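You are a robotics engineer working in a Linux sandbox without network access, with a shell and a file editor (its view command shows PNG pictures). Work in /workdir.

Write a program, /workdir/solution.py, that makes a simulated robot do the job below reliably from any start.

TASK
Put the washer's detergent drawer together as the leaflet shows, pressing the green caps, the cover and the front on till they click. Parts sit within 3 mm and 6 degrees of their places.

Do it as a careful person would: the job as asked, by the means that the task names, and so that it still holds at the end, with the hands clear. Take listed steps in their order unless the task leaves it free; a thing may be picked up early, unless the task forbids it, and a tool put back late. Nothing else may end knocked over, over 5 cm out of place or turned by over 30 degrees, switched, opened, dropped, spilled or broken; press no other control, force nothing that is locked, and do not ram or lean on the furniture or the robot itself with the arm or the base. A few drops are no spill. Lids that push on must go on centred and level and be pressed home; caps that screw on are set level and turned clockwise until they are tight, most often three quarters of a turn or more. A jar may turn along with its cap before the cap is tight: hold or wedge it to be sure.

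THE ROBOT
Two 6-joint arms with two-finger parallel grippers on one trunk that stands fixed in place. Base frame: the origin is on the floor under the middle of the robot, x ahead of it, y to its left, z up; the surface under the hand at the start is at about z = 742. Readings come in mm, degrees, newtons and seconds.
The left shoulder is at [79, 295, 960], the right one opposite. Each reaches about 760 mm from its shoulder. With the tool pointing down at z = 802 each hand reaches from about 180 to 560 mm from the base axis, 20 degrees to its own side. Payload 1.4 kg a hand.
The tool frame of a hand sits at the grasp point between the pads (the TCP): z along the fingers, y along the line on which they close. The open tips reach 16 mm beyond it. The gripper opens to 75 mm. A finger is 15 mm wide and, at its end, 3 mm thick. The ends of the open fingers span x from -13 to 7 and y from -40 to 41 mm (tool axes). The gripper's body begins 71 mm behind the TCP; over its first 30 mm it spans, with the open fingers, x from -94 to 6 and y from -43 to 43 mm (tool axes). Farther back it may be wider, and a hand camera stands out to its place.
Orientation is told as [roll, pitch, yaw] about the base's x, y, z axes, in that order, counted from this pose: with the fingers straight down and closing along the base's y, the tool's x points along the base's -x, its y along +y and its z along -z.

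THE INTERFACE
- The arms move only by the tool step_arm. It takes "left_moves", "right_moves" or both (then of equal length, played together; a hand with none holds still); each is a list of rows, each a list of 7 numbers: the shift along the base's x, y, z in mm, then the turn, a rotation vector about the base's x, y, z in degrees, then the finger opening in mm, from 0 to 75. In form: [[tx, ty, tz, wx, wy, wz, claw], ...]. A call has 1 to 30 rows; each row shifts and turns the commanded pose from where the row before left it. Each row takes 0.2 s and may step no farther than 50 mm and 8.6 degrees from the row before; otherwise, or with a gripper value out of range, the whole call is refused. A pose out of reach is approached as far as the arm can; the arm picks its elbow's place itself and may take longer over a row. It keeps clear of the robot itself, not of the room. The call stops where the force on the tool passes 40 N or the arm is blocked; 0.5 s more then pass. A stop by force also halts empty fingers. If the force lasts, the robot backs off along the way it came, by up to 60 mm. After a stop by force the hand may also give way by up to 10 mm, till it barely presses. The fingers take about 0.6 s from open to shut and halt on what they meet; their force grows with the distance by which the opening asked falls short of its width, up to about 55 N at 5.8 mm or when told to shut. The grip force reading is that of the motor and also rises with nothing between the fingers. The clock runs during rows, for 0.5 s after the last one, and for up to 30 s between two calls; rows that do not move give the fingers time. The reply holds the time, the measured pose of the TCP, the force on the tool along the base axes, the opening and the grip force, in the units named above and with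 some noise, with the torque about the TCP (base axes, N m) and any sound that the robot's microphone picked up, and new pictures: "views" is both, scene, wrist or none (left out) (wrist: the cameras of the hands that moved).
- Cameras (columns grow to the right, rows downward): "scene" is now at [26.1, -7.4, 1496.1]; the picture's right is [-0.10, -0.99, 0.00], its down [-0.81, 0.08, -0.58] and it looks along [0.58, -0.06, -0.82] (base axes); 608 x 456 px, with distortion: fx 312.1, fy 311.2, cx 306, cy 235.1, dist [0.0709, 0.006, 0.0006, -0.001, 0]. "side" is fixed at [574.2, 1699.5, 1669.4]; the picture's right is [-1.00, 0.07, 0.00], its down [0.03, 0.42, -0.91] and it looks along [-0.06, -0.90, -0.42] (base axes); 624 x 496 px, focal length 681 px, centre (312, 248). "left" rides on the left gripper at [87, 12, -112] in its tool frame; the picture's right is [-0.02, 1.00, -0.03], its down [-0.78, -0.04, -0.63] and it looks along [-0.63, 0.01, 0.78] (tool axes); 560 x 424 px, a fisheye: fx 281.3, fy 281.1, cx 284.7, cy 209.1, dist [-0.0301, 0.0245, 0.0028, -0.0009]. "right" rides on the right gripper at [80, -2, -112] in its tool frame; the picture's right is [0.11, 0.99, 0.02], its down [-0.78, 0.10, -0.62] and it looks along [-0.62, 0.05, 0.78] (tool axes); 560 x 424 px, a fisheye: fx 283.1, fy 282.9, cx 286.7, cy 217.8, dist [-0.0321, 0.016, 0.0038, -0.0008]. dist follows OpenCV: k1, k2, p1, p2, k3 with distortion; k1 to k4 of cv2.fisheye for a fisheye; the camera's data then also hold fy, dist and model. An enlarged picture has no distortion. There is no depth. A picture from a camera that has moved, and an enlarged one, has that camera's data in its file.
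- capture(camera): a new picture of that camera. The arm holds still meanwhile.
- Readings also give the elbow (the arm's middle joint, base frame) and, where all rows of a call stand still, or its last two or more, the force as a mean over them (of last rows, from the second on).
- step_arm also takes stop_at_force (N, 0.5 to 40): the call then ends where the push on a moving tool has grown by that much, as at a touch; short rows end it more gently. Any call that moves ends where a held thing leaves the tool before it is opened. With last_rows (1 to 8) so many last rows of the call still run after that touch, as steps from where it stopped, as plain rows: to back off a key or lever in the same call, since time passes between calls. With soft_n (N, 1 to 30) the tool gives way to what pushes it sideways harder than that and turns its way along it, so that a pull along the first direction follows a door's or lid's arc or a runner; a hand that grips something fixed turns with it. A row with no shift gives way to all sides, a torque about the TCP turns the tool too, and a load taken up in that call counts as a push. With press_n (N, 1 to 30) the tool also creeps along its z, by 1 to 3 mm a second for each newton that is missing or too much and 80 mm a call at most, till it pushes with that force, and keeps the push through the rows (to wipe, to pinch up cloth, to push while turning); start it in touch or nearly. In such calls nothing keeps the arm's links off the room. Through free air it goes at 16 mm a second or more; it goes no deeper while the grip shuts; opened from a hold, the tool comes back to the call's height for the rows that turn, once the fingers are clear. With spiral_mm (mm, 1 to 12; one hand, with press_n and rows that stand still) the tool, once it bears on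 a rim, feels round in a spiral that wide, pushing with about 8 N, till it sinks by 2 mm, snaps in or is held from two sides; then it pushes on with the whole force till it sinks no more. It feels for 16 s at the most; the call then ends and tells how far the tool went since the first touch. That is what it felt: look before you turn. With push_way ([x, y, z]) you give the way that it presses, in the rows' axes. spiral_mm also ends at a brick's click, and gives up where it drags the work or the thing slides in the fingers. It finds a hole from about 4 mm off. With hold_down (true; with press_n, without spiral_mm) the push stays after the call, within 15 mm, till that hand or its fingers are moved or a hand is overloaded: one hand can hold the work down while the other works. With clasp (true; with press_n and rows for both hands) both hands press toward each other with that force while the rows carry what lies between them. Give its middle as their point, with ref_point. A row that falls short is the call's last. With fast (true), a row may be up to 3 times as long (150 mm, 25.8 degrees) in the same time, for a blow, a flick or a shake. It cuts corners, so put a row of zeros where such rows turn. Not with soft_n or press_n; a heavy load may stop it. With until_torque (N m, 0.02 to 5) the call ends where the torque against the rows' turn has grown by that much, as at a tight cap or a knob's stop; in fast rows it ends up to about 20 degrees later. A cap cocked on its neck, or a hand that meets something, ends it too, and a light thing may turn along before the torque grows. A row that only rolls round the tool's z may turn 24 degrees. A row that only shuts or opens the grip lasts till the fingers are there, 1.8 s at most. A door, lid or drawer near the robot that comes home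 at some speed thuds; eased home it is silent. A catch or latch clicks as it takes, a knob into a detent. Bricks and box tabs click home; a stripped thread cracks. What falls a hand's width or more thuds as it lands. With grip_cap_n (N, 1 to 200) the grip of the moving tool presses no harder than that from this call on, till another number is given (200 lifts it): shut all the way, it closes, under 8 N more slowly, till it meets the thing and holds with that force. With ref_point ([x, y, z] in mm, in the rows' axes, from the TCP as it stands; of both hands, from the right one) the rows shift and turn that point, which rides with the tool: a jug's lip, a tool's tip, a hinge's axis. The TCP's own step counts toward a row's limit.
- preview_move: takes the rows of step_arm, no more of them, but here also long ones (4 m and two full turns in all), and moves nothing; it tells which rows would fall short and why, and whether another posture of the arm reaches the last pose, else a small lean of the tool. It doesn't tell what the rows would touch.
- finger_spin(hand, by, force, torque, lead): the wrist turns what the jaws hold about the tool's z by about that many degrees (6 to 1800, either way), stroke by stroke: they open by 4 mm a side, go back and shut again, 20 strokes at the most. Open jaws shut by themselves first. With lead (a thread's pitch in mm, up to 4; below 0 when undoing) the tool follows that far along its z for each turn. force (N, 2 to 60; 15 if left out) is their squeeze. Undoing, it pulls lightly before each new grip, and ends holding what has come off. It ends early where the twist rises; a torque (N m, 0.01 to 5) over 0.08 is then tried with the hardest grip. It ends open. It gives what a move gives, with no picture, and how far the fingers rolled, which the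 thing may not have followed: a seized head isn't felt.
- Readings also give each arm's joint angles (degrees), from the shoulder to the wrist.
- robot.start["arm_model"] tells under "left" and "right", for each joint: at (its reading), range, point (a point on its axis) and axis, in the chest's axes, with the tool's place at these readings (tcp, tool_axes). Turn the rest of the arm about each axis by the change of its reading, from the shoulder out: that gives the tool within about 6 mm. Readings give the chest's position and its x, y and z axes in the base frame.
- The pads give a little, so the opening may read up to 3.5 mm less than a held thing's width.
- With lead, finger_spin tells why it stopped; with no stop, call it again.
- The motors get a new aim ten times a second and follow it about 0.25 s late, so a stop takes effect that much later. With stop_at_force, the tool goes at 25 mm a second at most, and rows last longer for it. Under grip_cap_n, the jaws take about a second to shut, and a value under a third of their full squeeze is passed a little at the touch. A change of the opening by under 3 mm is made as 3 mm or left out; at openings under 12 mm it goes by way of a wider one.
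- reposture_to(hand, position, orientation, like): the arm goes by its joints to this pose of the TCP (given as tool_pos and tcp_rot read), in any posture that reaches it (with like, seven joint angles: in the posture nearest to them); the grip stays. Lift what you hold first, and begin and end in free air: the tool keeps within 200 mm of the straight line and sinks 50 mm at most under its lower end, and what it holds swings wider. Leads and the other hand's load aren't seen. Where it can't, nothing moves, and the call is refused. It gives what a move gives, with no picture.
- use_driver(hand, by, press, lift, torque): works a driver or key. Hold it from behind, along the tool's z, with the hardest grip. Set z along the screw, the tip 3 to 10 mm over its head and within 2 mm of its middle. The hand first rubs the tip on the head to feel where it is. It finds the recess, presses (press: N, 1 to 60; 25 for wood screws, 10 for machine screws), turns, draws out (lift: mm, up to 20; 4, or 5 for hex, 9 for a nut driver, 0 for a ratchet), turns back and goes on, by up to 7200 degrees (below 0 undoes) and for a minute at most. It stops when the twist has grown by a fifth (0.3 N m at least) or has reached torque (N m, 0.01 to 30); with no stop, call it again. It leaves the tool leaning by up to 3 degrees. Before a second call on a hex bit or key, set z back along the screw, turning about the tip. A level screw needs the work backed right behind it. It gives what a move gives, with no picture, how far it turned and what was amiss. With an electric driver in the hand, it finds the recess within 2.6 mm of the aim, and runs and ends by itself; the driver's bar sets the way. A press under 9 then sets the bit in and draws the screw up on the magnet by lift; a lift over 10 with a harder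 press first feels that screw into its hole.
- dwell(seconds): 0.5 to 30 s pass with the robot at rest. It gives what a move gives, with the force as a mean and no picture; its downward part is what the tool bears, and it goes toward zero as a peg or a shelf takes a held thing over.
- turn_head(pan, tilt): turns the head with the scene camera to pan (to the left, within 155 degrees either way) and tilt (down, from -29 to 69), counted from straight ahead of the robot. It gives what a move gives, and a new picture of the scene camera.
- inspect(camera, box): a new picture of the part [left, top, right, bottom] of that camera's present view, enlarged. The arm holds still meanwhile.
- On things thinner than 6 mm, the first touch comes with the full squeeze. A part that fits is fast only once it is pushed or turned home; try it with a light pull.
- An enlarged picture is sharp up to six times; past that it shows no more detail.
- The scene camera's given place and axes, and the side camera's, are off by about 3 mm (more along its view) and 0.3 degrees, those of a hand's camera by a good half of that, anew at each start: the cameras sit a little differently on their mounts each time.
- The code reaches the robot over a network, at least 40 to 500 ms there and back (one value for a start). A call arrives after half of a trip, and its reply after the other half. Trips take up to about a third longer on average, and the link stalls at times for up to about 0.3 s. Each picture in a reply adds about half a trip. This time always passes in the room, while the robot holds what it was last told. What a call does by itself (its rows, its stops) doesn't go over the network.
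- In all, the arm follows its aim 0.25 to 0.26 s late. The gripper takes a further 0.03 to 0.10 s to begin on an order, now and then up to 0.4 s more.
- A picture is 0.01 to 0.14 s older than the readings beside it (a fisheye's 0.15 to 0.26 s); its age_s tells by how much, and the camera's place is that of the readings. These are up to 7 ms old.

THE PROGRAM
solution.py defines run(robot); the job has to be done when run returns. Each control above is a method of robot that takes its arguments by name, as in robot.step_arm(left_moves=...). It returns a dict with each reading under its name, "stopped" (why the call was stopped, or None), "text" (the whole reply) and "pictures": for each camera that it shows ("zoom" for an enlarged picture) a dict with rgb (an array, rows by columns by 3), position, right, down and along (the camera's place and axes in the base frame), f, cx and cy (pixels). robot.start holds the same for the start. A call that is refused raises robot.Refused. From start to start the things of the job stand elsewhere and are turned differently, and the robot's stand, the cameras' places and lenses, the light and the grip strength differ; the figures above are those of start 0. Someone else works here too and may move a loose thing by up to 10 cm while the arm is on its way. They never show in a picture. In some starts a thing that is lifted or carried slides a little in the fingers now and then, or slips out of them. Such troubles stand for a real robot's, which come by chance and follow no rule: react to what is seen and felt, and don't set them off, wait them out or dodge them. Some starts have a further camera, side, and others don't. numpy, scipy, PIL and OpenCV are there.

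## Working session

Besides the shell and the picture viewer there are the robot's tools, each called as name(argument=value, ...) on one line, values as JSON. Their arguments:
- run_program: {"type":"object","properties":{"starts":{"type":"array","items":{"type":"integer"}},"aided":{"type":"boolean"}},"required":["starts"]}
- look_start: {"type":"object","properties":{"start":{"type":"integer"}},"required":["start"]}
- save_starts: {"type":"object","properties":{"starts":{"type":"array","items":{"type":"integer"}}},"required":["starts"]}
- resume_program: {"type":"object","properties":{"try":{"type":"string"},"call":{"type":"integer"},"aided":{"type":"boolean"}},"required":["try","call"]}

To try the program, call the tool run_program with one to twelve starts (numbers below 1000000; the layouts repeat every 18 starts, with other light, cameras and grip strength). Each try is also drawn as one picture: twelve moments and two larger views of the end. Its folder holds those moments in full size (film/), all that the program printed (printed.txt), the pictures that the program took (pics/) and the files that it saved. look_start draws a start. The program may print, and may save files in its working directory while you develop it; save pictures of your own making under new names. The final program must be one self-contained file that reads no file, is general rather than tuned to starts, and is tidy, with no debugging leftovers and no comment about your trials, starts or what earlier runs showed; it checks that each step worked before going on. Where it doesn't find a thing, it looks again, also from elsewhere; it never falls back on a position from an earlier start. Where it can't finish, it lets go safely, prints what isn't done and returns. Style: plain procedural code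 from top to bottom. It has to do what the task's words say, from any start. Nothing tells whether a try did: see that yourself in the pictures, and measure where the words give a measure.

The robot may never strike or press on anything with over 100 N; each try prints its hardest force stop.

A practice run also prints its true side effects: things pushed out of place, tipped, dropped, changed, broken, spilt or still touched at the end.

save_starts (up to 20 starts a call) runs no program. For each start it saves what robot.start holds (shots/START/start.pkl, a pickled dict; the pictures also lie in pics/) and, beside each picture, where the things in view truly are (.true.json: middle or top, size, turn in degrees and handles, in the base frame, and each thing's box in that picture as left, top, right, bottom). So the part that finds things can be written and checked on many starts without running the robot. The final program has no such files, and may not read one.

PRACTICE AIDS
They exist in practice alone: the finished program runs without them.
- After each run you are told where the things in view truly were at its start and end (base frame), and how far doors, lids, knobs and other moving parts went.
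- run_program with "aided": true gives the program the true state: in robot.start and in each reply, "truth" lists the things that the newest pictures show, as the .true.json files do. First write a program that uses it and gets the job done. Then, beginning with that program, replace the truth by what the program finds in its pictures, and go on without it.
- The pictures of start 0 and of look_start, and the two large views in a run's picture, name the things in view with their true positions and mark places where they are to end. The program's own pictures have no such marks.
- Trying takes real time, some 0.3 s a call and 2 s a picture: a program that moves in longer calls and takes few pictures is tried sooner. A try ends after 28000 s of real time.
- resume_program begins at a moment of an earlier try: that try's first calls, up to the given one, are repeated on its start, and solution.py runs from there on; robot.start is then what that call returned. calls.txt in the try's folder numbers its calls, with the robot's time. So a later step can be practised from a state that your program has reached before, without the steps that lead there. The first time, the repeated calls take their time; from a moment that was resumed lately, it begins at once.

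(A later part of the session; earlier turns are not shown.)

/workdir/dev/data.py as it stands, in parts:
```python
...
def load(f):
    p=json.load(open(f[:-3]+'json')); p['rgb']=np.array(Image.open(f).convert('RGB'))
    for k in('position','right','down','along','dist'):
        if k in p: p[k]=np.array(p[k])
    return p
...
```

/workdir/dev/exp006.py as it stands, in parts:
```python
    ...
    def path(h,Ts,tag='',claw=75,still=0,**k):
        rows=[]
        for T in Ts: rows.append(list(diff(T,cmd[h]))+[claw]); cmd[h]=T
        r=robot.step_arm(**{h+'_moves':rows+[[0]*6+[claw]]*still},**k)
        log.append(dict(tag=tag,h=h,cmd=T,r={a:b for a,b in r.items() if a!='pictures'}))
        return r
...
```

run_program(starts=[109,111,112,114,115,116,117,118,119,120,121,122])

```text
start 109: the program ran to its end; ended at 737 s after 373 calls; force stops 0; side effects: none; picture: runs/028_start109/film.png
truly, at the start (base frame, mm): detergent drawer shell middle [543.0, -11.0, 766.0], turned 74.0 degrees; softener cup middle [536.0, 239.0, 768.0], turned 80.0 degrees; bleach cup middle [536.0, 327.0, 768.0], turned 63.0 degrees; liquid gate middle [604.0, -218.0, 776.0], turned 87.0 degrees; powder sieve middle [453.0, 220.0, 775.0], turned 11.0 degrees; siphon cap middle [450.0, 331.0, 773.0], turned -39.0 degrees; siphon cap middle [486.0, 290.0, 773.0], turned -72.0 degrees; cup cover middle [547.0, -208.0, 759.0], turned 96.0 degrees; drawer front middle [653.0, -220.0, 778.0], turned -93.0 degrees; green t-shirt middle [573.0, 569.0, 777.0], its own corners (two of the hem, then the upper outer ends) [[493.0, 569.0, 745.0], [567.0, 591.0, 743.0], [596.0, 472.0, 742.0], [509.0, 638.0, 744.0]], the middle of its top edge [669.0, 522.0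, 743.0], 17% lying open; grey panel tray middle [586.0, -217.0, 749.0], turned -93.0 degrees; grey cup tray middle [514.0, 278.0, 750.0], turned -95.0 degrees
truly, at the end (base frame, mm): detergent drawer shell middle [325.0, 6.0, 766.0], turned 45.0 degrees; softener cup middle [264.0, 31.0, 768.0], turned 45.0 degrees; bleach cup middle [303.0, 70.0, 768.0], turned 45.0 degrees; liquid gate middle [346.0, -16.0, 776.0], turned -134.0 degrees; powder sieve middle [368.0, -36.0, 775.0], turned 62.0 degrees; siphon cap middle [296.0, 77.0, 780.0], turned -80.0 degrees; siphon cap middle [257.0, 38.0, 780.0], turned -149.0 degrees; cup cover middle [282.0, 48.0, 797.0], turned 46.0 degrees; drawer front middle [393.0, -62.0, 775.0], turned 45.0 degrees

start 111: the program ran to its end; ended at 771 s after 355 calls; force stops 0; side effects: none; picture: runs/028_start111/film.png
truly, at the start (base frame, mm): detergent drawer shell middle [607.0, -43.0, 766.0], turned -99.0 degrees; softener cup middle [510.0, 246.0, 768.0], turned 85.0 degrees; bleach cup middle [556.0, 309.0, 768.0], turned -122.0 degrees; liquid gate middle [565.0, -257.0, 776.0], turned -61.0 degrees; powder sieve middle [443.0, 260.0, 775.0], turned 31.0 degrees; siphon cap middle [474.0, 362.0, 773.0], turned 141.0 degrees; siphon cap middle [463.0, 296.0, 773.0], turned -51.0 degrees; cup cover middle [522.0, -284.0, 759.0], turned -69.0 degrees; drawer front middle [633.0, -268.0, 778.0], turned -82.0 degrees; grey panel tray middle [569.0, -277.0, 750.0], turned -82.0 degrees; green t-shirt middle [583.0, 598.0, 777.0], its own corners (two of the hem, then the upper outer ends) [[503.0, 600.0, 745.0], [578.0, 620.0, 744.0], [605.0, 500.0, 743.0], [521.0, 668.0, 745.0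]], the middle of its top edge [679.0, 549.0, 744.0], 17% lying open; grey cup tray middle [507.0, 275.0, 751.0], turned -110.0 degrees; carousel arm middle [396.0, 607.0, 578.0], turned -88.0 degrees; carousel arm middle [427.0, 608.0, 578.0], turned -88.0 degrees
truly, at the end (base frame, mm): detergent drawer shell middle [354.0, -8.0, 766.0], turned -135.0 degrees; softener cup middle [412.0, -32.0, 768.0], turned -135.0 degrees; bleach cup middle [374.0, -70.0, 768.0], turned -136.0 degrees; liquid gate middle [334.0, 12.0, 776.0], turned 45.0 degrees; powder sieve middle [314.0, 33.0, 775.0], turned -10.0 degrees; siphon cap middle [381.0, -77.0, 779.0], turned 3.0 degrees; siphon cap middle [419.0, -39.0, 779.0], turned 179.0 degrees; cup cover middle [395.0, -49.0, 796.0], turned -135.0 degrees; drawer front middle [289.0, 58.0, 775.0], turned -135.0 degrees; carousel arm middle [396.0, 607.0, 578.0], turned -88.0 degrees

start 112: the program ran to its end; ended at 857 s after 373 calls; force stops 0; side effects: none; picture: runs/028_start112/film.png
truly, at the start (base frame, mm): detergent drawer shell middle [506.0, 29.0, 758.0], turned 96.0 degrees; softener cup middle [539.0, 174.0, 760.0], turned 96.0 degrees; bleach cup middle [559.0, 257.0, 760.0], turned 24.0 degrees; liquid gate middle [602.0, -226.0, 767.0], turned -106.0 degrees; powder sieve middle [469.0, 180.0, 766.0], turned 34.0 degrees; siphon cap middle [468.0, 295.0, 764.0], turned -68.0 degrees; siphon cap middle [481.0, 245.0, 764.0], turned -134.0 degrees; cup cover middle [530.0, -243.0, 750.0], turned 96.0 degrees; drawer front middle [649.0, -218.0, 769.0], turned -80.0 degrees; green t-shirt middle [518.0, 544.0, 768.0], its own corners (two of the hem, then the upper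 outer ends) [[438.0, 541.0, 736.0], [512.0, 566.0, 735.0], [546.0, 448.0, 734.0], [452.0, 610.0, 736.0]], the middle of its top edge [616.0, 501.0, 735.0], 17% lying open; grey panel tray middle [584.0, -229.0, 741.0], turned -80.0 degrees
truly, at the end (base frame, mm): detergent drawer shell middle [334.0, -2.0, 758.0], turned -135.0 degrees; softener cup middle [393.0, -27.0, 760.0], turned -135.0 degrees; bleach cup middle [354.0, -66.0, 760.0], turned -135.0 degrees; liquid gate middle [313.0, 19.0, 767.0], turned 44.0 degrees; powder sieve middle [293.0, 40.0, 766.0], turned 0.0 degrees; siphon cap middle [400.0, -34.0, 771.0], turned 165.0 degrees; siphon cap middle [361.0, -73.0, 771.0], turned 98.0 degrees; cup cover middle [375.0, -45.0, 788.0], turned -136.0 degrees; drawer front middle [267.0, 65.0, 766.0], turned -135.0 degrees; green t-shirt middle [518.0, 544.0, 768.0], its own corners (two of the hem, then the upper outer ends) [[438.0, 541.0, 736.0], [512.0, 566.0, 735.0], [546.0, 448.0, 734.0], [452.0, 610.0, 736.0]], the middle of its top edge [616.0, 501.0, 735.0], 17% lying open

start 114: the program ran to its end; ended at 882 s after 365 calls; force stops 0; side effects: none; picture: runs/028_start114/film.png
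truly, at the start (base frame, mm): detergent drawer shell middle [530.0, 60.0, 760.0], turned -173.0 degrees; softener cup middle [577.0, 233.0, 762.0], turned 108.0 degrees; bleach cup middle [539.0, 298.0, 762.0], turned -10.0 degrees; liquid gate middle [487.0, -186.0, 770.0], turned 89.0 degrees; powder sieve middle [482.0, 208.0, 769.0], turned -85.0 degrees; siphon cap middle [457.0, 308.0, 767.0], turned -163.0 degrees; siphon cap middle [476.0, 254.0, 767.0], turned 179.0 degrees; cup cover middle [435.0, -208.0, 753.0], turned 97.0 degrees; drawer front middle [548.0, -187.0, 772.0], turned -91.0 degrees; grey panel tray middle [483.0, -187.0, 744.0], turned -91.0 degrees; carousel arm middle [390.0, 594.0, 572.0], turned -95.0 degrees; green t-shirt middle [590.0, 607.0, 771.0], its own corners (two of the hem, then the upper outer ends) [[510.0, 615.0, 739.0], [587.0, 630.0, 738.0], [604.0, 508.0, 737.0], [534.0, 682.0, 739.0]], the middle of its top edge [681.0, 551.0, 738.0], 17% lying open; carousel arm middle [421.0, 591.0, 572.0], turned -95.0 degrees; grey cup tray middle [526.0, 270.0, 745.0], turned -81.0 degrees; carousel arm middle [453.0, 588.0, 572.0], turned -95.0 degrees
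truly, at the end (base frame, mm): detergent drawer shell middle [336.0, 18.0, 760.0], turned -134.0 degrees; softener cup middle [395.0, -5.0, 762.0], turned -134.0 degrees; bleach cup middle [357.0, -44.0, 762.0], turned -134.0 degrees; liquid gate middle [315.0, 39.0, 770.0], turned 46.0 degrees; powder sieve middle [294.0, 59.0, 769.0], turned -117.0 degrees; siphon cap middle [364.0, -51.0, 774.0], turned -176.0 degrees; siphon cap middle [402.0, -12.0, 774.0], turned 119.0 degrees; cup cover middle [378.0, -22.0, 790.0], turned -134.0 degrees; drawer front middle [269.0, 83.0, 769.0], turned -134.0 degrees; carousel arm middle [390.0, 594.0, 572.0], turned -95.0 degrees

start 115: the program ran to its end; ended at 670 s after 362 calls; force stops 0; side effects: none; picture: runs/028_start115/film.png
truly, at the start (base frame, mm): detergent drawer shell middle [535.0, 67.0, 763.0], turned -7.0 degrees; softener cup middle [547.0, 233.0, 765.0], turned 0.0 degrees; bleach cup middle [572.0, 313.0, 765.0], turned -18.0 degrees; liquid gate middle [552.0, -184.0, 773.0], turned 102.0 degrees; powder sieve middle [463.0, 262.0, 772.0], turned 58.0 degrees; siphon cap middle [493.0, 356.0, 770.0], turned -1.0 degrees; siphon cap middle [464.0, 322.0, 770.0], turned 26.0 degrees; cup cover middle [499.0, -194.0, 756.0], turned 100.0 degrees; drawer front middle [611.0, -182.0, 775.0], turned -76.0 degrees; grey panel tray middle [547.0, -198.0, 746.0], turned -76.0 degrees; green t-shirt middle [551.0, 604.0, 774.0], its own corners (two of the hem, then the upper outer ends) [[471.0, 605.0, 742.0], [546.0, 626.0, 740.0], [573.0, 506.0, 740.0], [489.0, 673.0, 741.0]], the middle of its top edge [646.0, 555.0, 740.0], 17% lying open
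truly, at the end (base frame, mm): detergent drawer shell middle [330.0, 16.0, 763.0], turned -135.0 degrees; softener cup middle [391.0, -8.0, 765.0], turned -135.0 degrees; bleach cup middle [352.0, -47.0, 765.0], turned -135.0 degrees; liquid gate middle [310.0, 37.0, 773.0], turned 45.0 degrees; powder sieve middle [288.0, 58.0, 772.0], turned 17.0 degrees; siphon cap middle [359.0, -54.0, 777.0], turned 66.0 degrees; siphon cap middle [398.0, -15.0, 777.0], turned 76.0 degrees; cup cover middle [373.0, -26.0, 794.0], turned -134.0 degrees; drawer front middle [262.0, 83.0, 772.0], turned -135.0 degrees; carousel arm middle [373.0, 594.0, 576.0], turned -90.0 degrees; green t-shirt middle [551.0, 604.0, 774.0], its own corners (two of the hem, then the upper outer ends) [[471.0, 605.0, 742.0], [546.0, 626.0, 740.0], [573.0, 506.0, 740.0], [489.0, 673.0, 741.0]], the middle of its top edge [646.0, 555.0, 740.0], 17% lying open; carousel arm middle [406.0, 594.0, 576.0], turned -90.0 degrees

start 116: the program ran to its end; ended at 771 s after 405 calls; force stops 0; side effects: none; picture: runs/028_start116/film.png
truly, at the start (base frame, mm): detergent drawer shell middle [517.0, 34.0, 772.0], turned 179.0 degrees; softener cup middle [571.0, 203.0, 774.0], turned -101.0 degrees; bleach cup middle [588.0, 285.0, 774.0], turned -91.0 degrees; liquid gate middle [605.0, -202.0, 782.0], turned -69.0 degrees; powder sieve middle [490.0, 202.0, 781.0], turned -1.0 degrees; siphon cap middle [503.0, 332.0, 779.0], turned -151.0 degrees; siphon cap middle [517.0, 267.0, 779.0], turned -116.0 degrees; cup cover middle [544.0, -207.0, 765.0], turned -81.0 degrees; drawer front middle [659.0, -218.0, 784.0], turned -96.0 degrees; grey cup tray middle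 [541.0, 255.0, 757.0], turned -95.0 degrees; green t-shirt middle [537.0, 585.0, 783.0], its own corners (two of the hem, then the upper outer ends) [[457.0, 580.0, 751.0], [530.0, 606.0, 749.0], [566.0, 489.0, 749.0], [469.0, 649.0, 750.0]], the middle of its top edge [635.0, 543.0, 749.0], 17% lying open
truly, at the end (base frame, mm): detergent drawer shell middle [341.0, 0.0, 772.0], turned 45.0 degrees; softener cup middle [281.0, 26.0, 774.0], turned 45.0 degrees; bleach cup middle [321.0, 65.0, 774.0], turned 45.0 degrees; liquid gate middle [362.0, -21.0, 782.0], turned -135.0 degrees; powder sieve middle [383.0, -42.0, 781.0], turned -95.0 degrees; siphon cap middle [314.0, 72.0, 786.0], turned 155.0 degrees; siphon cap middle [275.0, 33.0, 786.0], turned -136.0 degrees; cup cover middle [299.0, 43.0, 803.0], turned 45.0 degrees; drawer front middle [408.0, -68.0, 781.0], turned 45.0 degrees; green t-shirt middle [537.0, 585.0, 783.0], its own corners (two of the hem, then the upper outer ends) [[457.0, 580.0, 751.0], [530.0, 606.0, 749.0], [566.0, 489.0, 749.0], [469.0, 649.0, 750.0]], the middle of its top edge [635.0, 543.0, 749.0], 17% lying open

start 117: the program ran to its end; ended at 758 s after 347 calls; force stops 0; side effects: none; picture: runs/028_start117/film.png
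truly, at the start (base frame, mm): detergent drawer shell middle [518.0, -97.0, 770.0], turned -7.0 degrees; softener cup middle [538.0, 125.0, 772.0], turned 168.0 degrees; bleach cup middle [552.0, 205.0, 772.0], turned -173.0 degrees; liquid gate middle [460.0, -352.0, 779.0], turned 86.0 degrees; powder sieve middle [473.0, 141.0, 779.0], turned 72.0 degrees; siphon cap middle [487.0, 225.0, 776.0], turned -47.0 degrees; siphon cap middle [494.0, 194.0, 776.0], turned -178.0 degrees; cup cover middle [391.0, -365.0, 763.0], turned 78.0 degrees; drawer front middle [506.0, -355.0, 781.0], turned -94.0 degrees; grey panel tray middle [443.0, -350.0, 754.0], turned -94.0 degrees; green t-shirt middle [606.0, 503.0, 782.0], its own corners (two of the hem, then the upper outer ends) [[528.0, 517.0, 750.0], [605.0, 526.0, 748.0], [612.0, 403.0, 747.0], [556.0, 582.0, 749.0]], the middle of its top edge [693.0, 440.0, 748.0], 17% lying open
truly, at the end (base frame, mm): detergent drawer shell middle [339.0, 3.0, 770.0], turned 46.0 degrees; softener cup middle [281.0, 25.0, 772.0], turned 47.0 degrees; bleach cup middle [317.0, 63.0, 772.0], turned 46.0 degrees; liquid gate middle [359.0, -17.0, 779.0], turned -134.0 degrees; powder sieve middle [380.0, -37.0, 779.0], turned -4.0 degrees; siphon cap middle [274.0, 32.0, 783.0], turned -44.0 degrees; siphon cap middle [311.0, 70.0, 783.0], turned 152.0 degrees; cup cover middle [297.0, 42.0, 799.0], turned 47.0 degrees; drawer front middle [405.0, -61.0, 779.0], turned 46.0 degrees; grey panel tray middle [440.0, -350.0, 754.0], turned -94.0 degrees

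start 118: the program ran to its end; ended at 722 s after 353 calls; force stops 0; side effects: none; picture: runs/028_start118/film.png
truly, at the start (base frame, mm): detergent drawer shell middle [562.0, 140.0, 773.0], turned -96.0 degrees; softener cup middle [561.0, 347.0, 775.0], turned 37.0 degrees; bleach cup middle [518.0, 413.0, 775.0], turned 75.0 degrees; liquid gate middle [558.0, -79.0, 783.0], turned 105.0 degrees; powder sieve middle [485.0, 299.0, 782.0], turned -21.0 degrees; siphon cap middle [426.0, 407.0, 780.0], turned -86.0 degrees; siphon cap middle [482.0, 356.0, 780.0], turned 105.0 degrees; cup cover middle [500.0, -116.0, 765.0], turned 97.0 degrees; drawer front middle [605.0, -67.0, 785.0], turned -75.0 degrees; grey cup tray middle [512.0, 367.0, 757.0], turned -73.0 degrees; green t-shirt middle [535.0, 670.0, 783.0], its own corners (two of the hem, then the upper outer ends) [[455.0, 671.0, 751.0], [530.0, 692.0, 749.0], [556.0, 572.0, 749.0], [473.0, 740.0, 751.0]], the middle of its top edge [630.0, 621.0, 749.0], 17% lying open; grey panel tray middle [540.0, -84.0, 756.0], turned -75.0 degrees
truly, at the end (base frame, mm): detergent drawer shell middle [327.0, 75.0, 773.0], turned 45.0 degrees; softener cup middle [267.0, 100.0, 775.0], turned 45.0 degrees; bleach cup middle [307.0, 139.0, 775.0], turned 44.0 degrees; liquid gate middle [348.0, 53.0, 783.0], turned -135.0 degrees; powder sieve middle [369.0, 32.0, 782.0], turned -61.0 degrees; siphon cap middle [300.0, 147.0, 787.0], turned -123.0 degrees; siphon cap middle [260.0, 108.0, 787.0], turned 51.0 degrees; cup cover middle [285.0, 118.0, 804.0], turned 45.0 degrees; drawer front middle [395.0, 6.0, 782.0], turned 44.0 degrees; grey cup tray middle [512.0,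 367.0, 757.0], turned -73.0 degrees; green t-shirt middle [535.0, 670.0, 783.0], its own corners (two of the hem, then the upper outer ends) [[455.0, 671.0, 751.0], [530.0, 692.0, 749.0], [556.0, 572.0, 749.0], [473.0, 740.0, 751.0]], the middle of its top edge [630.0, 621.0, 749.0], 17% lying open

start 119: the program ran to its end; ended at 832 s after 361 calls; force stops 0; side effects: none; picture: runs/028_start119/film.png
truly, at the start (base frame, mm): detergent drawer shell middle [454.0, 86.0, 757.0], turned 144.0 degrees; softener cup middle [526.0, 249.0, 759.0], turned -143.0 degrees; bleach cup middle [566.0, 324.0, 759.0], turned -154.0 degrees; liquid gate middle [505.0, -183.0, 767.0], turned 31.0 degrees; powder sieve middle [457.0, 278.0, 766.0], turned -97.0 degrees; siphon cap middle [490.0, 352.0, 764.0], turned -102.0 degrees; siphon cap middle [476.0, 326.0, 764.0], turned -69.0 degrees; cup cover middle [489.0, -122.0, 750.0], turned -167.0 degrees; drawer front middle [530.0, -224.0, 769.0], turned -149.0 degrees; grey cup tray middle [515.0, 298.0, 742.0], turned -106.0 degrees; grey panel tray middle [496.0, -169.0, 741.0], turned -149.0 degrees
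truly, at the end (base frame, mm): detergent drawer shell middle [338.0, 0.0, 757.0], turned -137.0 degrees; softener cup middle [396.0, -26.0, 759.0], turned -137.0 degrees; bleach cup middle [357.0, -62.0, 759.0], turned -137.0 degrees; liquid gate middle [319.0, 22.0, 767.0], turned 43.0 degrees; powder sieve middle [299.0, 43.0, 766.0], turned -133.0 degrees; siphon cap middle [364.0, -69.0, 771.0], turned 116.0 degrees; siphon cap middle [403.0, -33.0, 771.0], turned -77.0 degrees; cup cover middle [378.0, -42.0, 787.0], turned -136.0 degrees; drawer front middle [275.0, 68.0, 766.0], turned -137.0 degrees

start 120: the program ran to its end; ended at 741 s after 348 calls; force stops 0; side effects: none; picture: runs/028_start120/film.png
truly, at the start (base frame, mm): detergent drawer shell middle [545.0, 95.0, 765.0], turned 130.0 degrees; softener cup middle [494.0, 265.0, 767.0], turned -73.0 degrees; bleach cup middle [495.0, 349.0, 767.0], turned 43.0 degrees; liquid gate middle [555.0, -227.0, 775.0], turned 98.0 degrees; powder sieve middle [401.0, 246.0, 774.0], turned -175.0 degrees; siphon cap middle [409.0, 340.0, 772.0], turned -62.0 degrees; siphon cap middle [426.0, 299.0, 772.0], turned -20.0 degrees; cup cover middle [494.0, -225.0, 758.0], turned -75.0 degrees; drawer front middle [615.0, -202.0, 777.0], turned -77.0 degrees; grey cup tray middle [459.0, 306.0, 749.0], turned -91.0 degrees; grey panel tray middle [550.0, -217.0, 748.0], turned -77.0 degrees
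truly, at the end (base frame, mm): detergent drawer shell middle [322.0, 5.0, 765.0], turned 44.0 degrees; softener cup middle [263.0, 30.0, 767.0], turned 44.0 degrees; bleach cup middle [302.0, 69.0, 767.0], turned 45.0 degrees; liquid gate middle [344.0, -17.0, 775.0], turned -135.0 degrees; powder sieve middle [364.0, -38.0, 774.0], turned 91.0 degrees; siphon cap middle [256.0, 38.0, 779.0], turned -123.0 degrees; siphon cap middle [295.0, 76.0, 779.0], turned -59.0 degrees; cup cover middle [280.0, 48.0, 796.0], turned 44.0 degrees; drawer front middle [390.0, -64.0, 774.0], turned 44.0 degrees; green t-shirt middle [469.0, 631.0, 776.0], its own corners (two of the hem, then the upper outer ends) [[389.0, 626.0, 744.0], [462.0, 653.0, 742.0], [499.0, 535.0, 741.0], [402.0, 696.0, 743.0]], the middle of its top edge [568.0, 590.0, 742.0], 17% lying open; carousel arm middle [279.0, 587.0, 579.0], turned -83.0 degrees; carousel arm middle [314.0, 592.0, 579.0], turned -83.0 degrees; carousel arm middle [349.0, 596.0, 579.0], turned -83.0 degrees; grey cup tray middle [459.0, 306.0, 749.0], turned -91.0 degrees; carousel arm middle [384.0, 600.0, 579.0], turned -83.0 degrees

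start 121: the program ran to its end; ended at 866 s after 366 calls; force stops 0; side effects: none; picture: runs/028_start121/film.png
truly, at the start (base frame, mm): detergent drawer shell middle [529.0, 139.0, 773.0], turned 56.0 degrees; softener cup middle [509.0, 319.0, 775.0], turned -84.0 degrees; bleach cup middle [448.0, 398.0, 775.0], turned -116.0 degrees; liquid gate middle [560.0, -125.0, 783.0], turned 99.0 degrees; powder sieve middle [434.0, 277.0, 782.0], turned -97.0 degrees; siphon cap middle [371.0, 364.0, 780.0], turned -130.0 degrees; siphon cap middle [384.0, 340.0, 780.0], turned 127.0 degrees; cup cover middle [494.0, -117.0, 766.0], turned -74.0 degrees; drawer front middle [588.0, -127.0, 785.0], turned 98.0 degrees; grey cup tray middle [448.0, 347.0, 757.0], turned -67.0 degrees; grey panel tray middle [542.0, -128.0, 756.0], turned -81.0 degrees
truly, at the end (base frame, mm): detergent drawer shell middle [337.0, 33.0, 773.0], turned -136.0 degrees; softener cup middle [397.0, 7.0, 775.0], turned -137.0 degrees; bleach cup middle [357.0, -31.0, 775.0], turned -137.0 degrees; liquid gate middle [317.0, 54.0, 783.0], turned -136.0 degrees; powder sieve middle [297.0, 76.0, 782.0], turned -139.0 degrees; siphon cap middle [403.0, 0.0, 787.0], turned -152.0 degrees; siphon cap middle [364.0, -38.0, 787.0], turned 51.0 degrees; cup cover middle [379.0, -10.0, 803.0], turned -136.0 degrees; drawer front middle [272.0, 102.0, 782.0], turned -137.0 degrees; grey cup tray middle [448.0, 347.0, 757.0], turned -67.0 degrees; green t-shirt middle [481.0, 678.0, 784.0], its own corners (two of the hem, then the upper outer ends) [[401.0, 675.0, 752.0], [475.0, 700.0, 750.0], [509.0, 582.0, 749.0], [415.0, 744.0, 751.0]], the middle of its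 top edge [579.0, 635.0, 750.0], 17% lying open; carousel arm middle [309.0, 667.0, 586.0], turned -85.0 degrees; carousel arm middle [342.0, 670.0, 586.0], turned -85.0 degrees; carousel arm middle [376.0, 673.0, 586.0], turned -85.0 degrees

start 122: the program ran to its end; ended at 743 s after 358 calls; force stops 0; side effects: none; picture: runs/028_start122/film.png
truly, at the start (base frame, mm): detergent drawer shell middle [528.0, 170.0, 760.0], turned -97.0 degrees; softener cup middle [488.0, 321.0, 762.0], turned -172.0 degrees; bleach cup middle [512.0, 400.0, 762.0], turned 91.0 degrees; liquid gate middle [490.0, -195.0, 770.0], turned 85.0 degrees; powder sieve middle [420.0, 315.0, 769.0], turned 148.0 degrees; siphon cap middle [401.0, 413.0, 767.0], turned 165.0 degrees; siphon cap middle [412.0, 379.0, 767.0], turned -34.0 degrees; cup cover middle [423.0, -181.0, 753.0], turned 91.0 degrees; drawer front middle [554.0, -178.0, 772.0], turned -90.0 degrees; grey panel tray middle [487.0, -177.0, 743.0], turned -90.0 degrees; green t-shirt middle [513.0, 657.0, 771.0], its own corners (two of the hem, then the upper outer ends) [[433.0, 661.0, 739.0], [509.0, 679.0, 737.0], [532.0, 558.0, 736.0], [453.0, 729.0, 738.0]], the middle of its top edge [607.0, 605.0, 737.0], 17% lying open; grey cup tray middle [467.0, 353.0, 744.0], turned -87.0 degrees
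truly, at the end (base frame, mm): detergent drawer shell middle [313.0, 48.0, 760.0], turned 46.0 degrees; softener cup middle [252.0, 72.0, 762.0], turned 46.0 degrees; bleach cup middle [290.0, 112.0, 762.0], turned 46.0 degrees; liquid gate middle [335.0, 28.0, 770.0], turned 46.0 degrees; powder sieve middle [356.0, 7.0, 769.0], turned 108.0 degrees; siphon cap middle [283.0, 119.0, 774.0], turned 110.0 degrees; siphon cap middle [245.0, 79.0, 774.0], turned -90.0 degrees; cup cover middle [269.0, 90.0, 791.0], turned 46.0 degrees; drawer front middle [382.0, -19.0, 769.0], turned 46.0 degrees; grey cup tray middle [467.0, 353.0, 744.0], turned -87.0 degrees; green t-shirt middle [513.0, 657.0, 771.0], its own corners (two of the hem, then the upper outer ends) [[433.0, 661.0, 739.0], [509.0, 679.0, 737.0], [532.0, 558.0, 736.0], [453.0, 729.0, 738.0]], the middle of its top edge [607.0, 605.0, 737.0], 17% lying open; carousel arm middle [344.0, 662.0, 573.0], turned -95.0 degrees
```

```bash
cd /workdir && ls runs/028_start109 && head -c 1200 runs/028_start109/calls.txt; echo; for d in runs/028_start*; do echo "$d printed: $(wc -c < $d/printed.txt)  click/snap: $(grep -ciE 'click|snap' $d/calls.txt)  left-the: $(grep -ci 'left the' $d/calls.txt) thud: $(grep -ci thud $d/calls.txt) otherarm: $(grep -ci 'other arm' $d/calls.txt) gripcap45/200: $(grep -c 'grip_cap' $d/calls.txt)"; done; cat runs/028_start*/printed.txt | head -20
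cat > /tmp/chk.py <<'E'
import numpy as np
D={109:[(325,6,766,45),(264,31,768,45),(303,70,768,45),(346,-16,776,-134),(368,-36,775,0),(296,77,780,0),(257,38,780,0),(282,48,797,46),(393,-62,775,45)],
111:[(354,-8,766,-135),(412,-32,768,-135),(374,-70,768,-136),(334,12,776,45),(314,33,775,0),(381,-77,779,0),(419,-39,779,0),(395,-49,796,-135),(289,58,775,-135)],
112:[(334,-2,758,-135),(393,-27,760,-135),(354,-66,760,-135),(313,19,767,44),(293,40,766,0),(361,-73,771,0),(400,-34,771,0),(375,-45,788,-136),(267,65,766,-135)],
114:[(336,18,760,-134),(395,-5,762,-134),(357,-44,762,-134),(315,39,770,46),(294,59,769,0),(364,-51,774,0),(402,-12,774,0),(378,-22,790,-134),(269,83,769,-134)],
115:[(330,16,763,-135),(391,-8,765,-135),(352,-47,765,-135),(310,37,773,45),(288,58,772,0),(359,-54,777,0),(398,-15,777,0),(373,-26,794,-134),(262,83,772,-135)],
116:[(341,0,772,45),(281,26,774,45),(321,65,774,45),(362,-21,782,-135),(383,-42,781,0),(314,72,786,0),(275,33,786,0),(299,43,803,45),(408,-68,781,45)],
117:[(339,3,770,46),(281,25,772,47),(317,63,772,46),(359,-17,779,-134),(380,-37,779,0),(311,70,783,0),(274,32,783,0),(297,42,799,47),(405,-61,779,46)],
118:[(327,75,773,45),(267,100,775,45),(307,139,775,44),(348,53,783,-135),(369,32,782,0),(300,147,787,0),(260,108,787,0),(285,118,804,45),(395,6,782,44)],
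119:[(338,0,757,-137),(396,-26,759,-137),(357,-62,759,-137),(319,22,767,43),(299,43,766,0),(364,-69,771,0),(403,-33,771,0),(378,-42,787,-136),(275,68,766,-137)],
120:[(322,5,765,44),(263,30,767,44),(302,69,767,45),(344,-17,775,-135),(364,-38,774,0),(295,76,779,0),(256,38,779,0),(280,48,796,44),(390,-64,774,44)],
121:[(337,33,773,-136),(397,7,775,-137),(357,-31,775,-137),(317,54,783,-136),(297,76,782,0),(364,-38,787,0),(403,0,787,0),(379,-10,803,-136),(272,102,782,-137)],
122:[(313,48,760,46),(252,72,762,46),(290,112,762,46),(335,28,770,46),(356,7,769,0),(283,119,774,0),(245,79,774,0),(269,90,791,46),(382,-19,769,46)]}
N=['soft','bleach','gate','sieve','capB','capS','cover','front']
seat=np.array([(-25,60.5),(30.5,60.5),(0,-30),(0,-60),(30.5,70.5),(-25,70.5),(0,60.5),(0,-96.9)])
for s,v in D.items():
    v=np.array(v,float);a=np.radians(v[0,3]);R=np.array([[np.cos(a),-np.sin(a)],[np.sin(a),np.cos(a)]])
    loc=(v[1:,:2]-v[0,:2])@R; k=(loc*seat).sum()/(seat*seat).sum()
    e=np.linalg.norm(loc-k*seat,axis=1)
    turn=[((v[i,3]-v[0,3]+m/2)%m-m/2) for i,m in ((1,360),(2,360),(3,180),(7,360),(8,360))]
    print(s,'scale %.3f'%k,'max xy err %.1f'%e.max(),N[e.argmax()],'dz',(v[1:,2]-v[0,2]).astype(int),'turn',np.abs(turn).max())
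E
python3 /tmp/chk.py
```

```text
calls.txt
film
film.png
pics
printed.txt
solution.py
1 1.4 s turn_head
2 1.6 s inspect
3 1.9 s inspect
4 5.8 s step_arm
5 9.5 s step_arm
6 9.6 s inspect
7 9.9 s inspect
8 10.1 s inspect
9 29.5 s inspect
10 36.9 s step_arm
11 38.0 s step_arm
12 38.2 s inspect
13 45.7 s step_arm
14 46.6 s step_arm
15 46.7 s inspect
16 47.3 s inspect
17 47.5 s inspect
18 49.1 s inspect
19 49.3 s inspect
20 59.2 s step_arm
21 60.1 s step_arm
22 66.8 s step_arm
23 68.3 s step_arm
24 68.4 s inspect
25 69.2 s inspect
26 69.5 s inspect
27 69.7 s inspect
28 73.8 s inspect
29 86.3 s inspect
30 88.4 s inspect
31 89.7 s inspect
32 98.2 s inspect
33 101.9 s inspect
34 105.2 s inspect
35 116.7 s inspect
36 117.2 s inspect
37 117.7 s inspect
38 118.2 s inspect
39 118.7 s inspect
40 132.0 s step_arm
41 133.7 s step_arm
42 133.9 s inspect
43 137.5 s step_arm
44 137.7 s inspect
45 139.7 s inspect
46 150.8 s step_arm
47 153.6 s step_arm
48 153.9 s inspect
49 154.5 s inspect
50 163.7 s inspect
51 164.4 s inspect
52 175.7 s step_arm
53 176.8 s step_arm
54 177.0 s inspect
55 179.0 s step_arm
56 179.2 s inspect
57 180.5 s step_arm
58 181.6 s step_arm
59 182.9 s step_arm
60 183.9 s step_arm
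61 185.0 s step_arm
62 186.7 s step_arm
63 188.6 s step_arm
64 188.7 s inspect
65 19
runs/028_start109 printed: 0  click/snap: 0  left-the: 0 thud: 0 otherarm: 0 gripcap45/200: 0
runs/028_start111 printed: 0  click/snap: 0  left-the: 0 thud: 0 otherarm: 0 gripcap45/200: 0
runs/028_start112 printed: 0  click/snap: 0  left-the: 0 thud: 0 otherarm: 0 gripcap45/200: 0
runs/028_start114 printed: 0  click/snap: 0  left-the: 0 thud: 0 otherarm: 0 gripcap45/200: 0
runs/028_start115 printed: 0  click/snap: 0  left-the: 0 thud: 0 otherarm: 0 gripcap45/200: 0
runs/028_start116 printed: 0  click/snap: 0  left-the: 0 thud: 0 otherarm: 0 gripcap45/200: 0
runs/028_start117 printed: 0  click/snap: 0  left-the: 0 thud: 0 otherarm: 0 gripcap45/200: 0
runs/028_start118 printed: 0  click/snap: 0  left-the: 0 thud: 0 otherarm: 0 gripcap45/200: 0
runs/028_start119 printed: 0  click/snap: 0  left-the: 0 thud: 0 otherarm: 0 gripcap45/200: 0
runs/028_start120 printed: 0  click/snap: 0  left-the: 0 thud: 0 otherarm: 0 gripcap45/200: 0
runs/028_start121 printed: 0  click/snap: 0  left-the: 0 thud: 0 otherarm: 0 gripcap45/200: 0
runs/028_start122 printed: 0  click/snap: 0  left-the: 0 thud: 0 otherarm: 0 gripcap45/200: 0
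109 scale 0.999 max xy err 0.9 bleach dz [ 2  2 10  9 14 14 31  9] turn 1.0
111 scale 0.959 max xy err 0.8 front dz [ 2  2 10  9 13 13 30  9] turn 1.0
112 scale 0.982 max xy err 1.4 cover dz [ 2  2  9  8 13 13 30  8] turn 1.0
114 scale 0.968 max xy err 0.8 gate dz [ 2  2 10  9 14 14 30  9] turn 0.0
115 scale 0.990 max xy err 1.4 capS dz [ 2  2 10  9 14 14 31  9] turn 1.0
116 scale 0.993 max xy err 1.5 bleach dz [ 2  2 10  9 14 14 31  9] turn 0.0
117 scale 0.948 max xy err 1.1 cover dz [ 2  2  9  9 13 13 29  9] turn 1.0
118 scale 0.998 max xy err 1.4 capB dz [ 2  2 10  9 14 14 31  9] turn 1.0
119 scale 0.963 max xy err 1.4 capB dz [ 2  2 10  9 14 14 30  9] turn 1.0
120 scale 0.993 max xy err 1.4 gate dz [ 2  2 10  9 14 14 31  9] turn 1.0
121 scale 0.986 max xy err 1.4 front dz [ 2  2 10  9 14 14 30  9] turn 1.0
122 scale 0.999 max xy err 0.9 gate dz [ 2  2 10  9 14 14 31  9] turn 0.0
```

View /workdir/runs/028_start116/film.png

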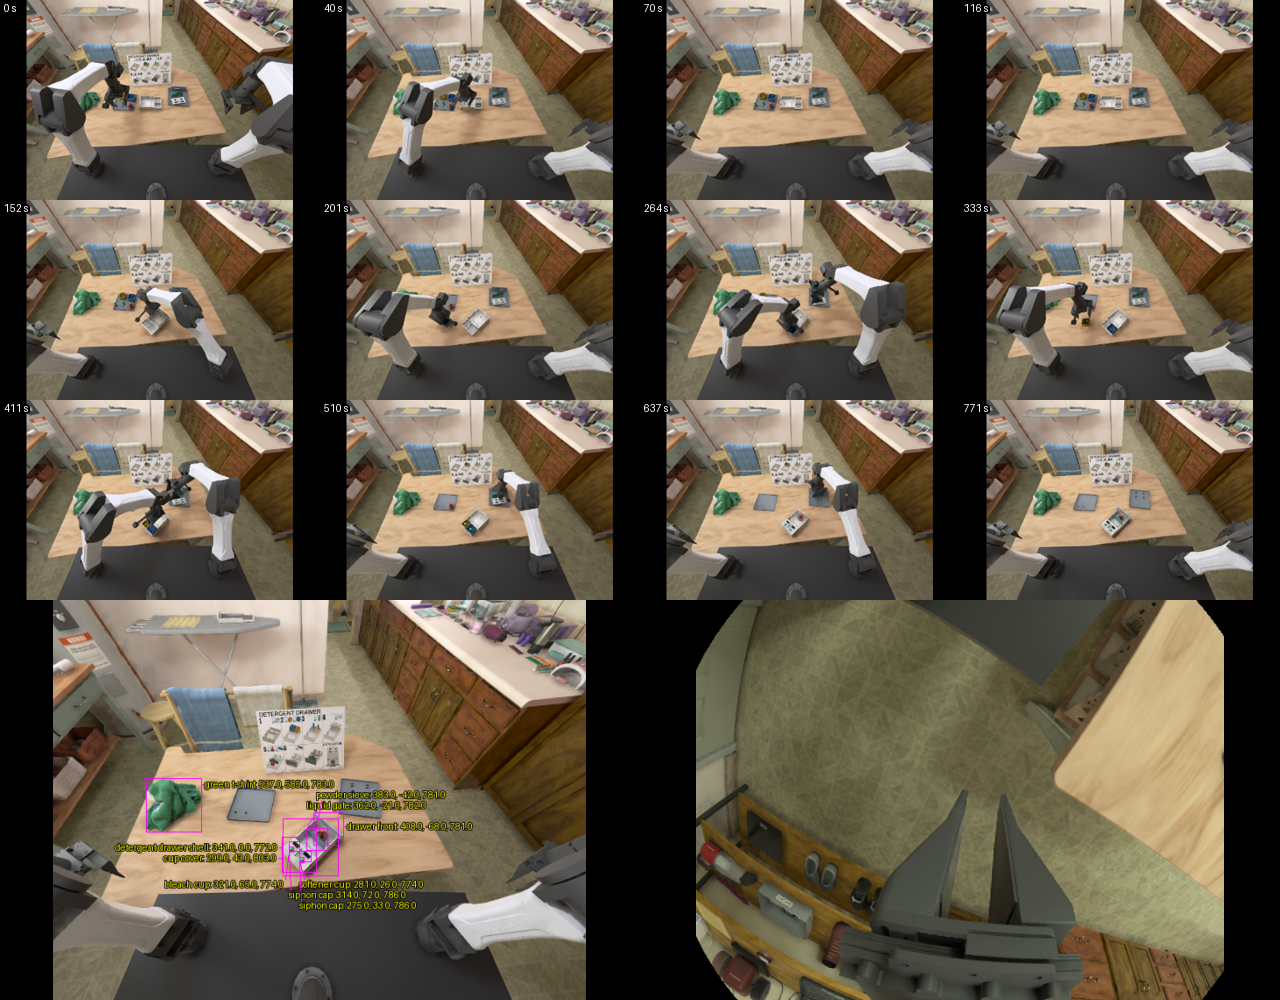

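```bash
cd /workdir && ls runs/028_start116/pics | head -8; ls runs/028_start116/pics | wc -l; cat > /tmp/retry.py <<'E'
import glob, json, os, re
for d in sorted(glob.glob('runs/028_start*')):
    calls=[l.split() for l in open(d+'/calls.txt')]
    out=[]
    for f in sorted(glob.glob(d+'/pics/*.json')):
        if 'true' in f: continue
        j=json.load(open(f))
        p=j.get('position')
        if p and p[2]>1300: out.append(os.path.basename(f).split('_')[0])
    print(d[-3:],len(calls),' '.join(out))
E
python3 /tmp/retry.py; awk '{print $4,$5,$6,$7}' runs/028_start*/calls.txt | sort | uniq -c
```

```text
000_left.json
000_left.png
000_right.json
000_right.png
000_scene.json
000_scene.png
000_side.json
000_side.png
272
109 373 000 000 001 007 008 009 010 030 031 032 033 034 036 038 039 040 042 043 045 047 048 049 050 062 063 064 066 093
111 355 000 000 001 007 008 009 010 031 032 033 034 035 037 039 040 041 043 044 046 048 049 050 051 078
112 373 000 001 007 008 009 011 029 030 031 032 033 035 037 038 039 041 042 044 046 047 048 078
114 365 000 000 001 007 008 009 011 030 031 032 033 034 036 038 039 040 042 043 045 047 048 049 050 078
115 362 000 000 001 007 008 009 010 028 029 030 031 032 033 035 036 037 039 040 041 043 044 045 046 075
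116 405 000 000 001 007 008 009 010 029 030 031 032 033 035 037 038 039 041 042 044 046 076 077 078 104 105 149 150 175 176
117 347 000 000 001 007 008 009 010 029 030 031 032 033 034 036 037 038 040 041 043 045 073
118 353 000 000 001 007 008 009 010 029 030 031 032 033 034 036 037 038 040 041 043 045 046 047 048 079
119 361 000 000 001 007 008 010 011 030 031 032 033 034 036 038 039 040 042 043 044 046 047 048 049 077
120 348 000 000 001 007 008 009 011 029 030 031 032 033 034 036 037 038 040 041 043 045 046 047 048 074
121 366 000 000 001 007 008 010 011 030 031 032 033 034 036 038 039 040 042 043 045 047 075
122 358 000 000 001 007 008 009 010 029 030 031 032 033 035 037 038 039 041 042 043 045 046 047 048 076
   1451 inspect   
   2903 step_arm   
     12 turn_head   
```

```bash
cd /workdir && cat > /tmp/sheet.py <<'E'
import glob, os, sys, cv2, numpy as np
d,a,b,o=sys.argv[1],int(sys.argv[2]),int(sys.argv[3]),sys.argv[4]
T=[]
for f in sorted(glob.glob(f'runs/{d}/pics/*.png')+glob.glob(f'runs/{d}/pics/*.jpg')):
    n=int(os.path.basename(f).split('_')[0])
    if a<=n<=b:
        im=cv2.resize(cv2.imread(f),(220,200),interpolation=cv2.INTER_AREA)
        cv2.putText(im,str(n),(3,18),0,0.6,(0,255,255),2);T.append(im)
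while len(T)%8: T.append(np.zeros_like(T[0]))
cv2.imwrite(o,np.vstack([np.hstack(T[i:i+8]) for i in range(0,len(T),8)]));print(len(T))
E
python3 /tmp/sheet.py 028_start109 28 95 /tmp/s109.png; python3 /tmp/sheet.py 028_start116 46 200 /tmp/s116.png
```

```text
32
40
```

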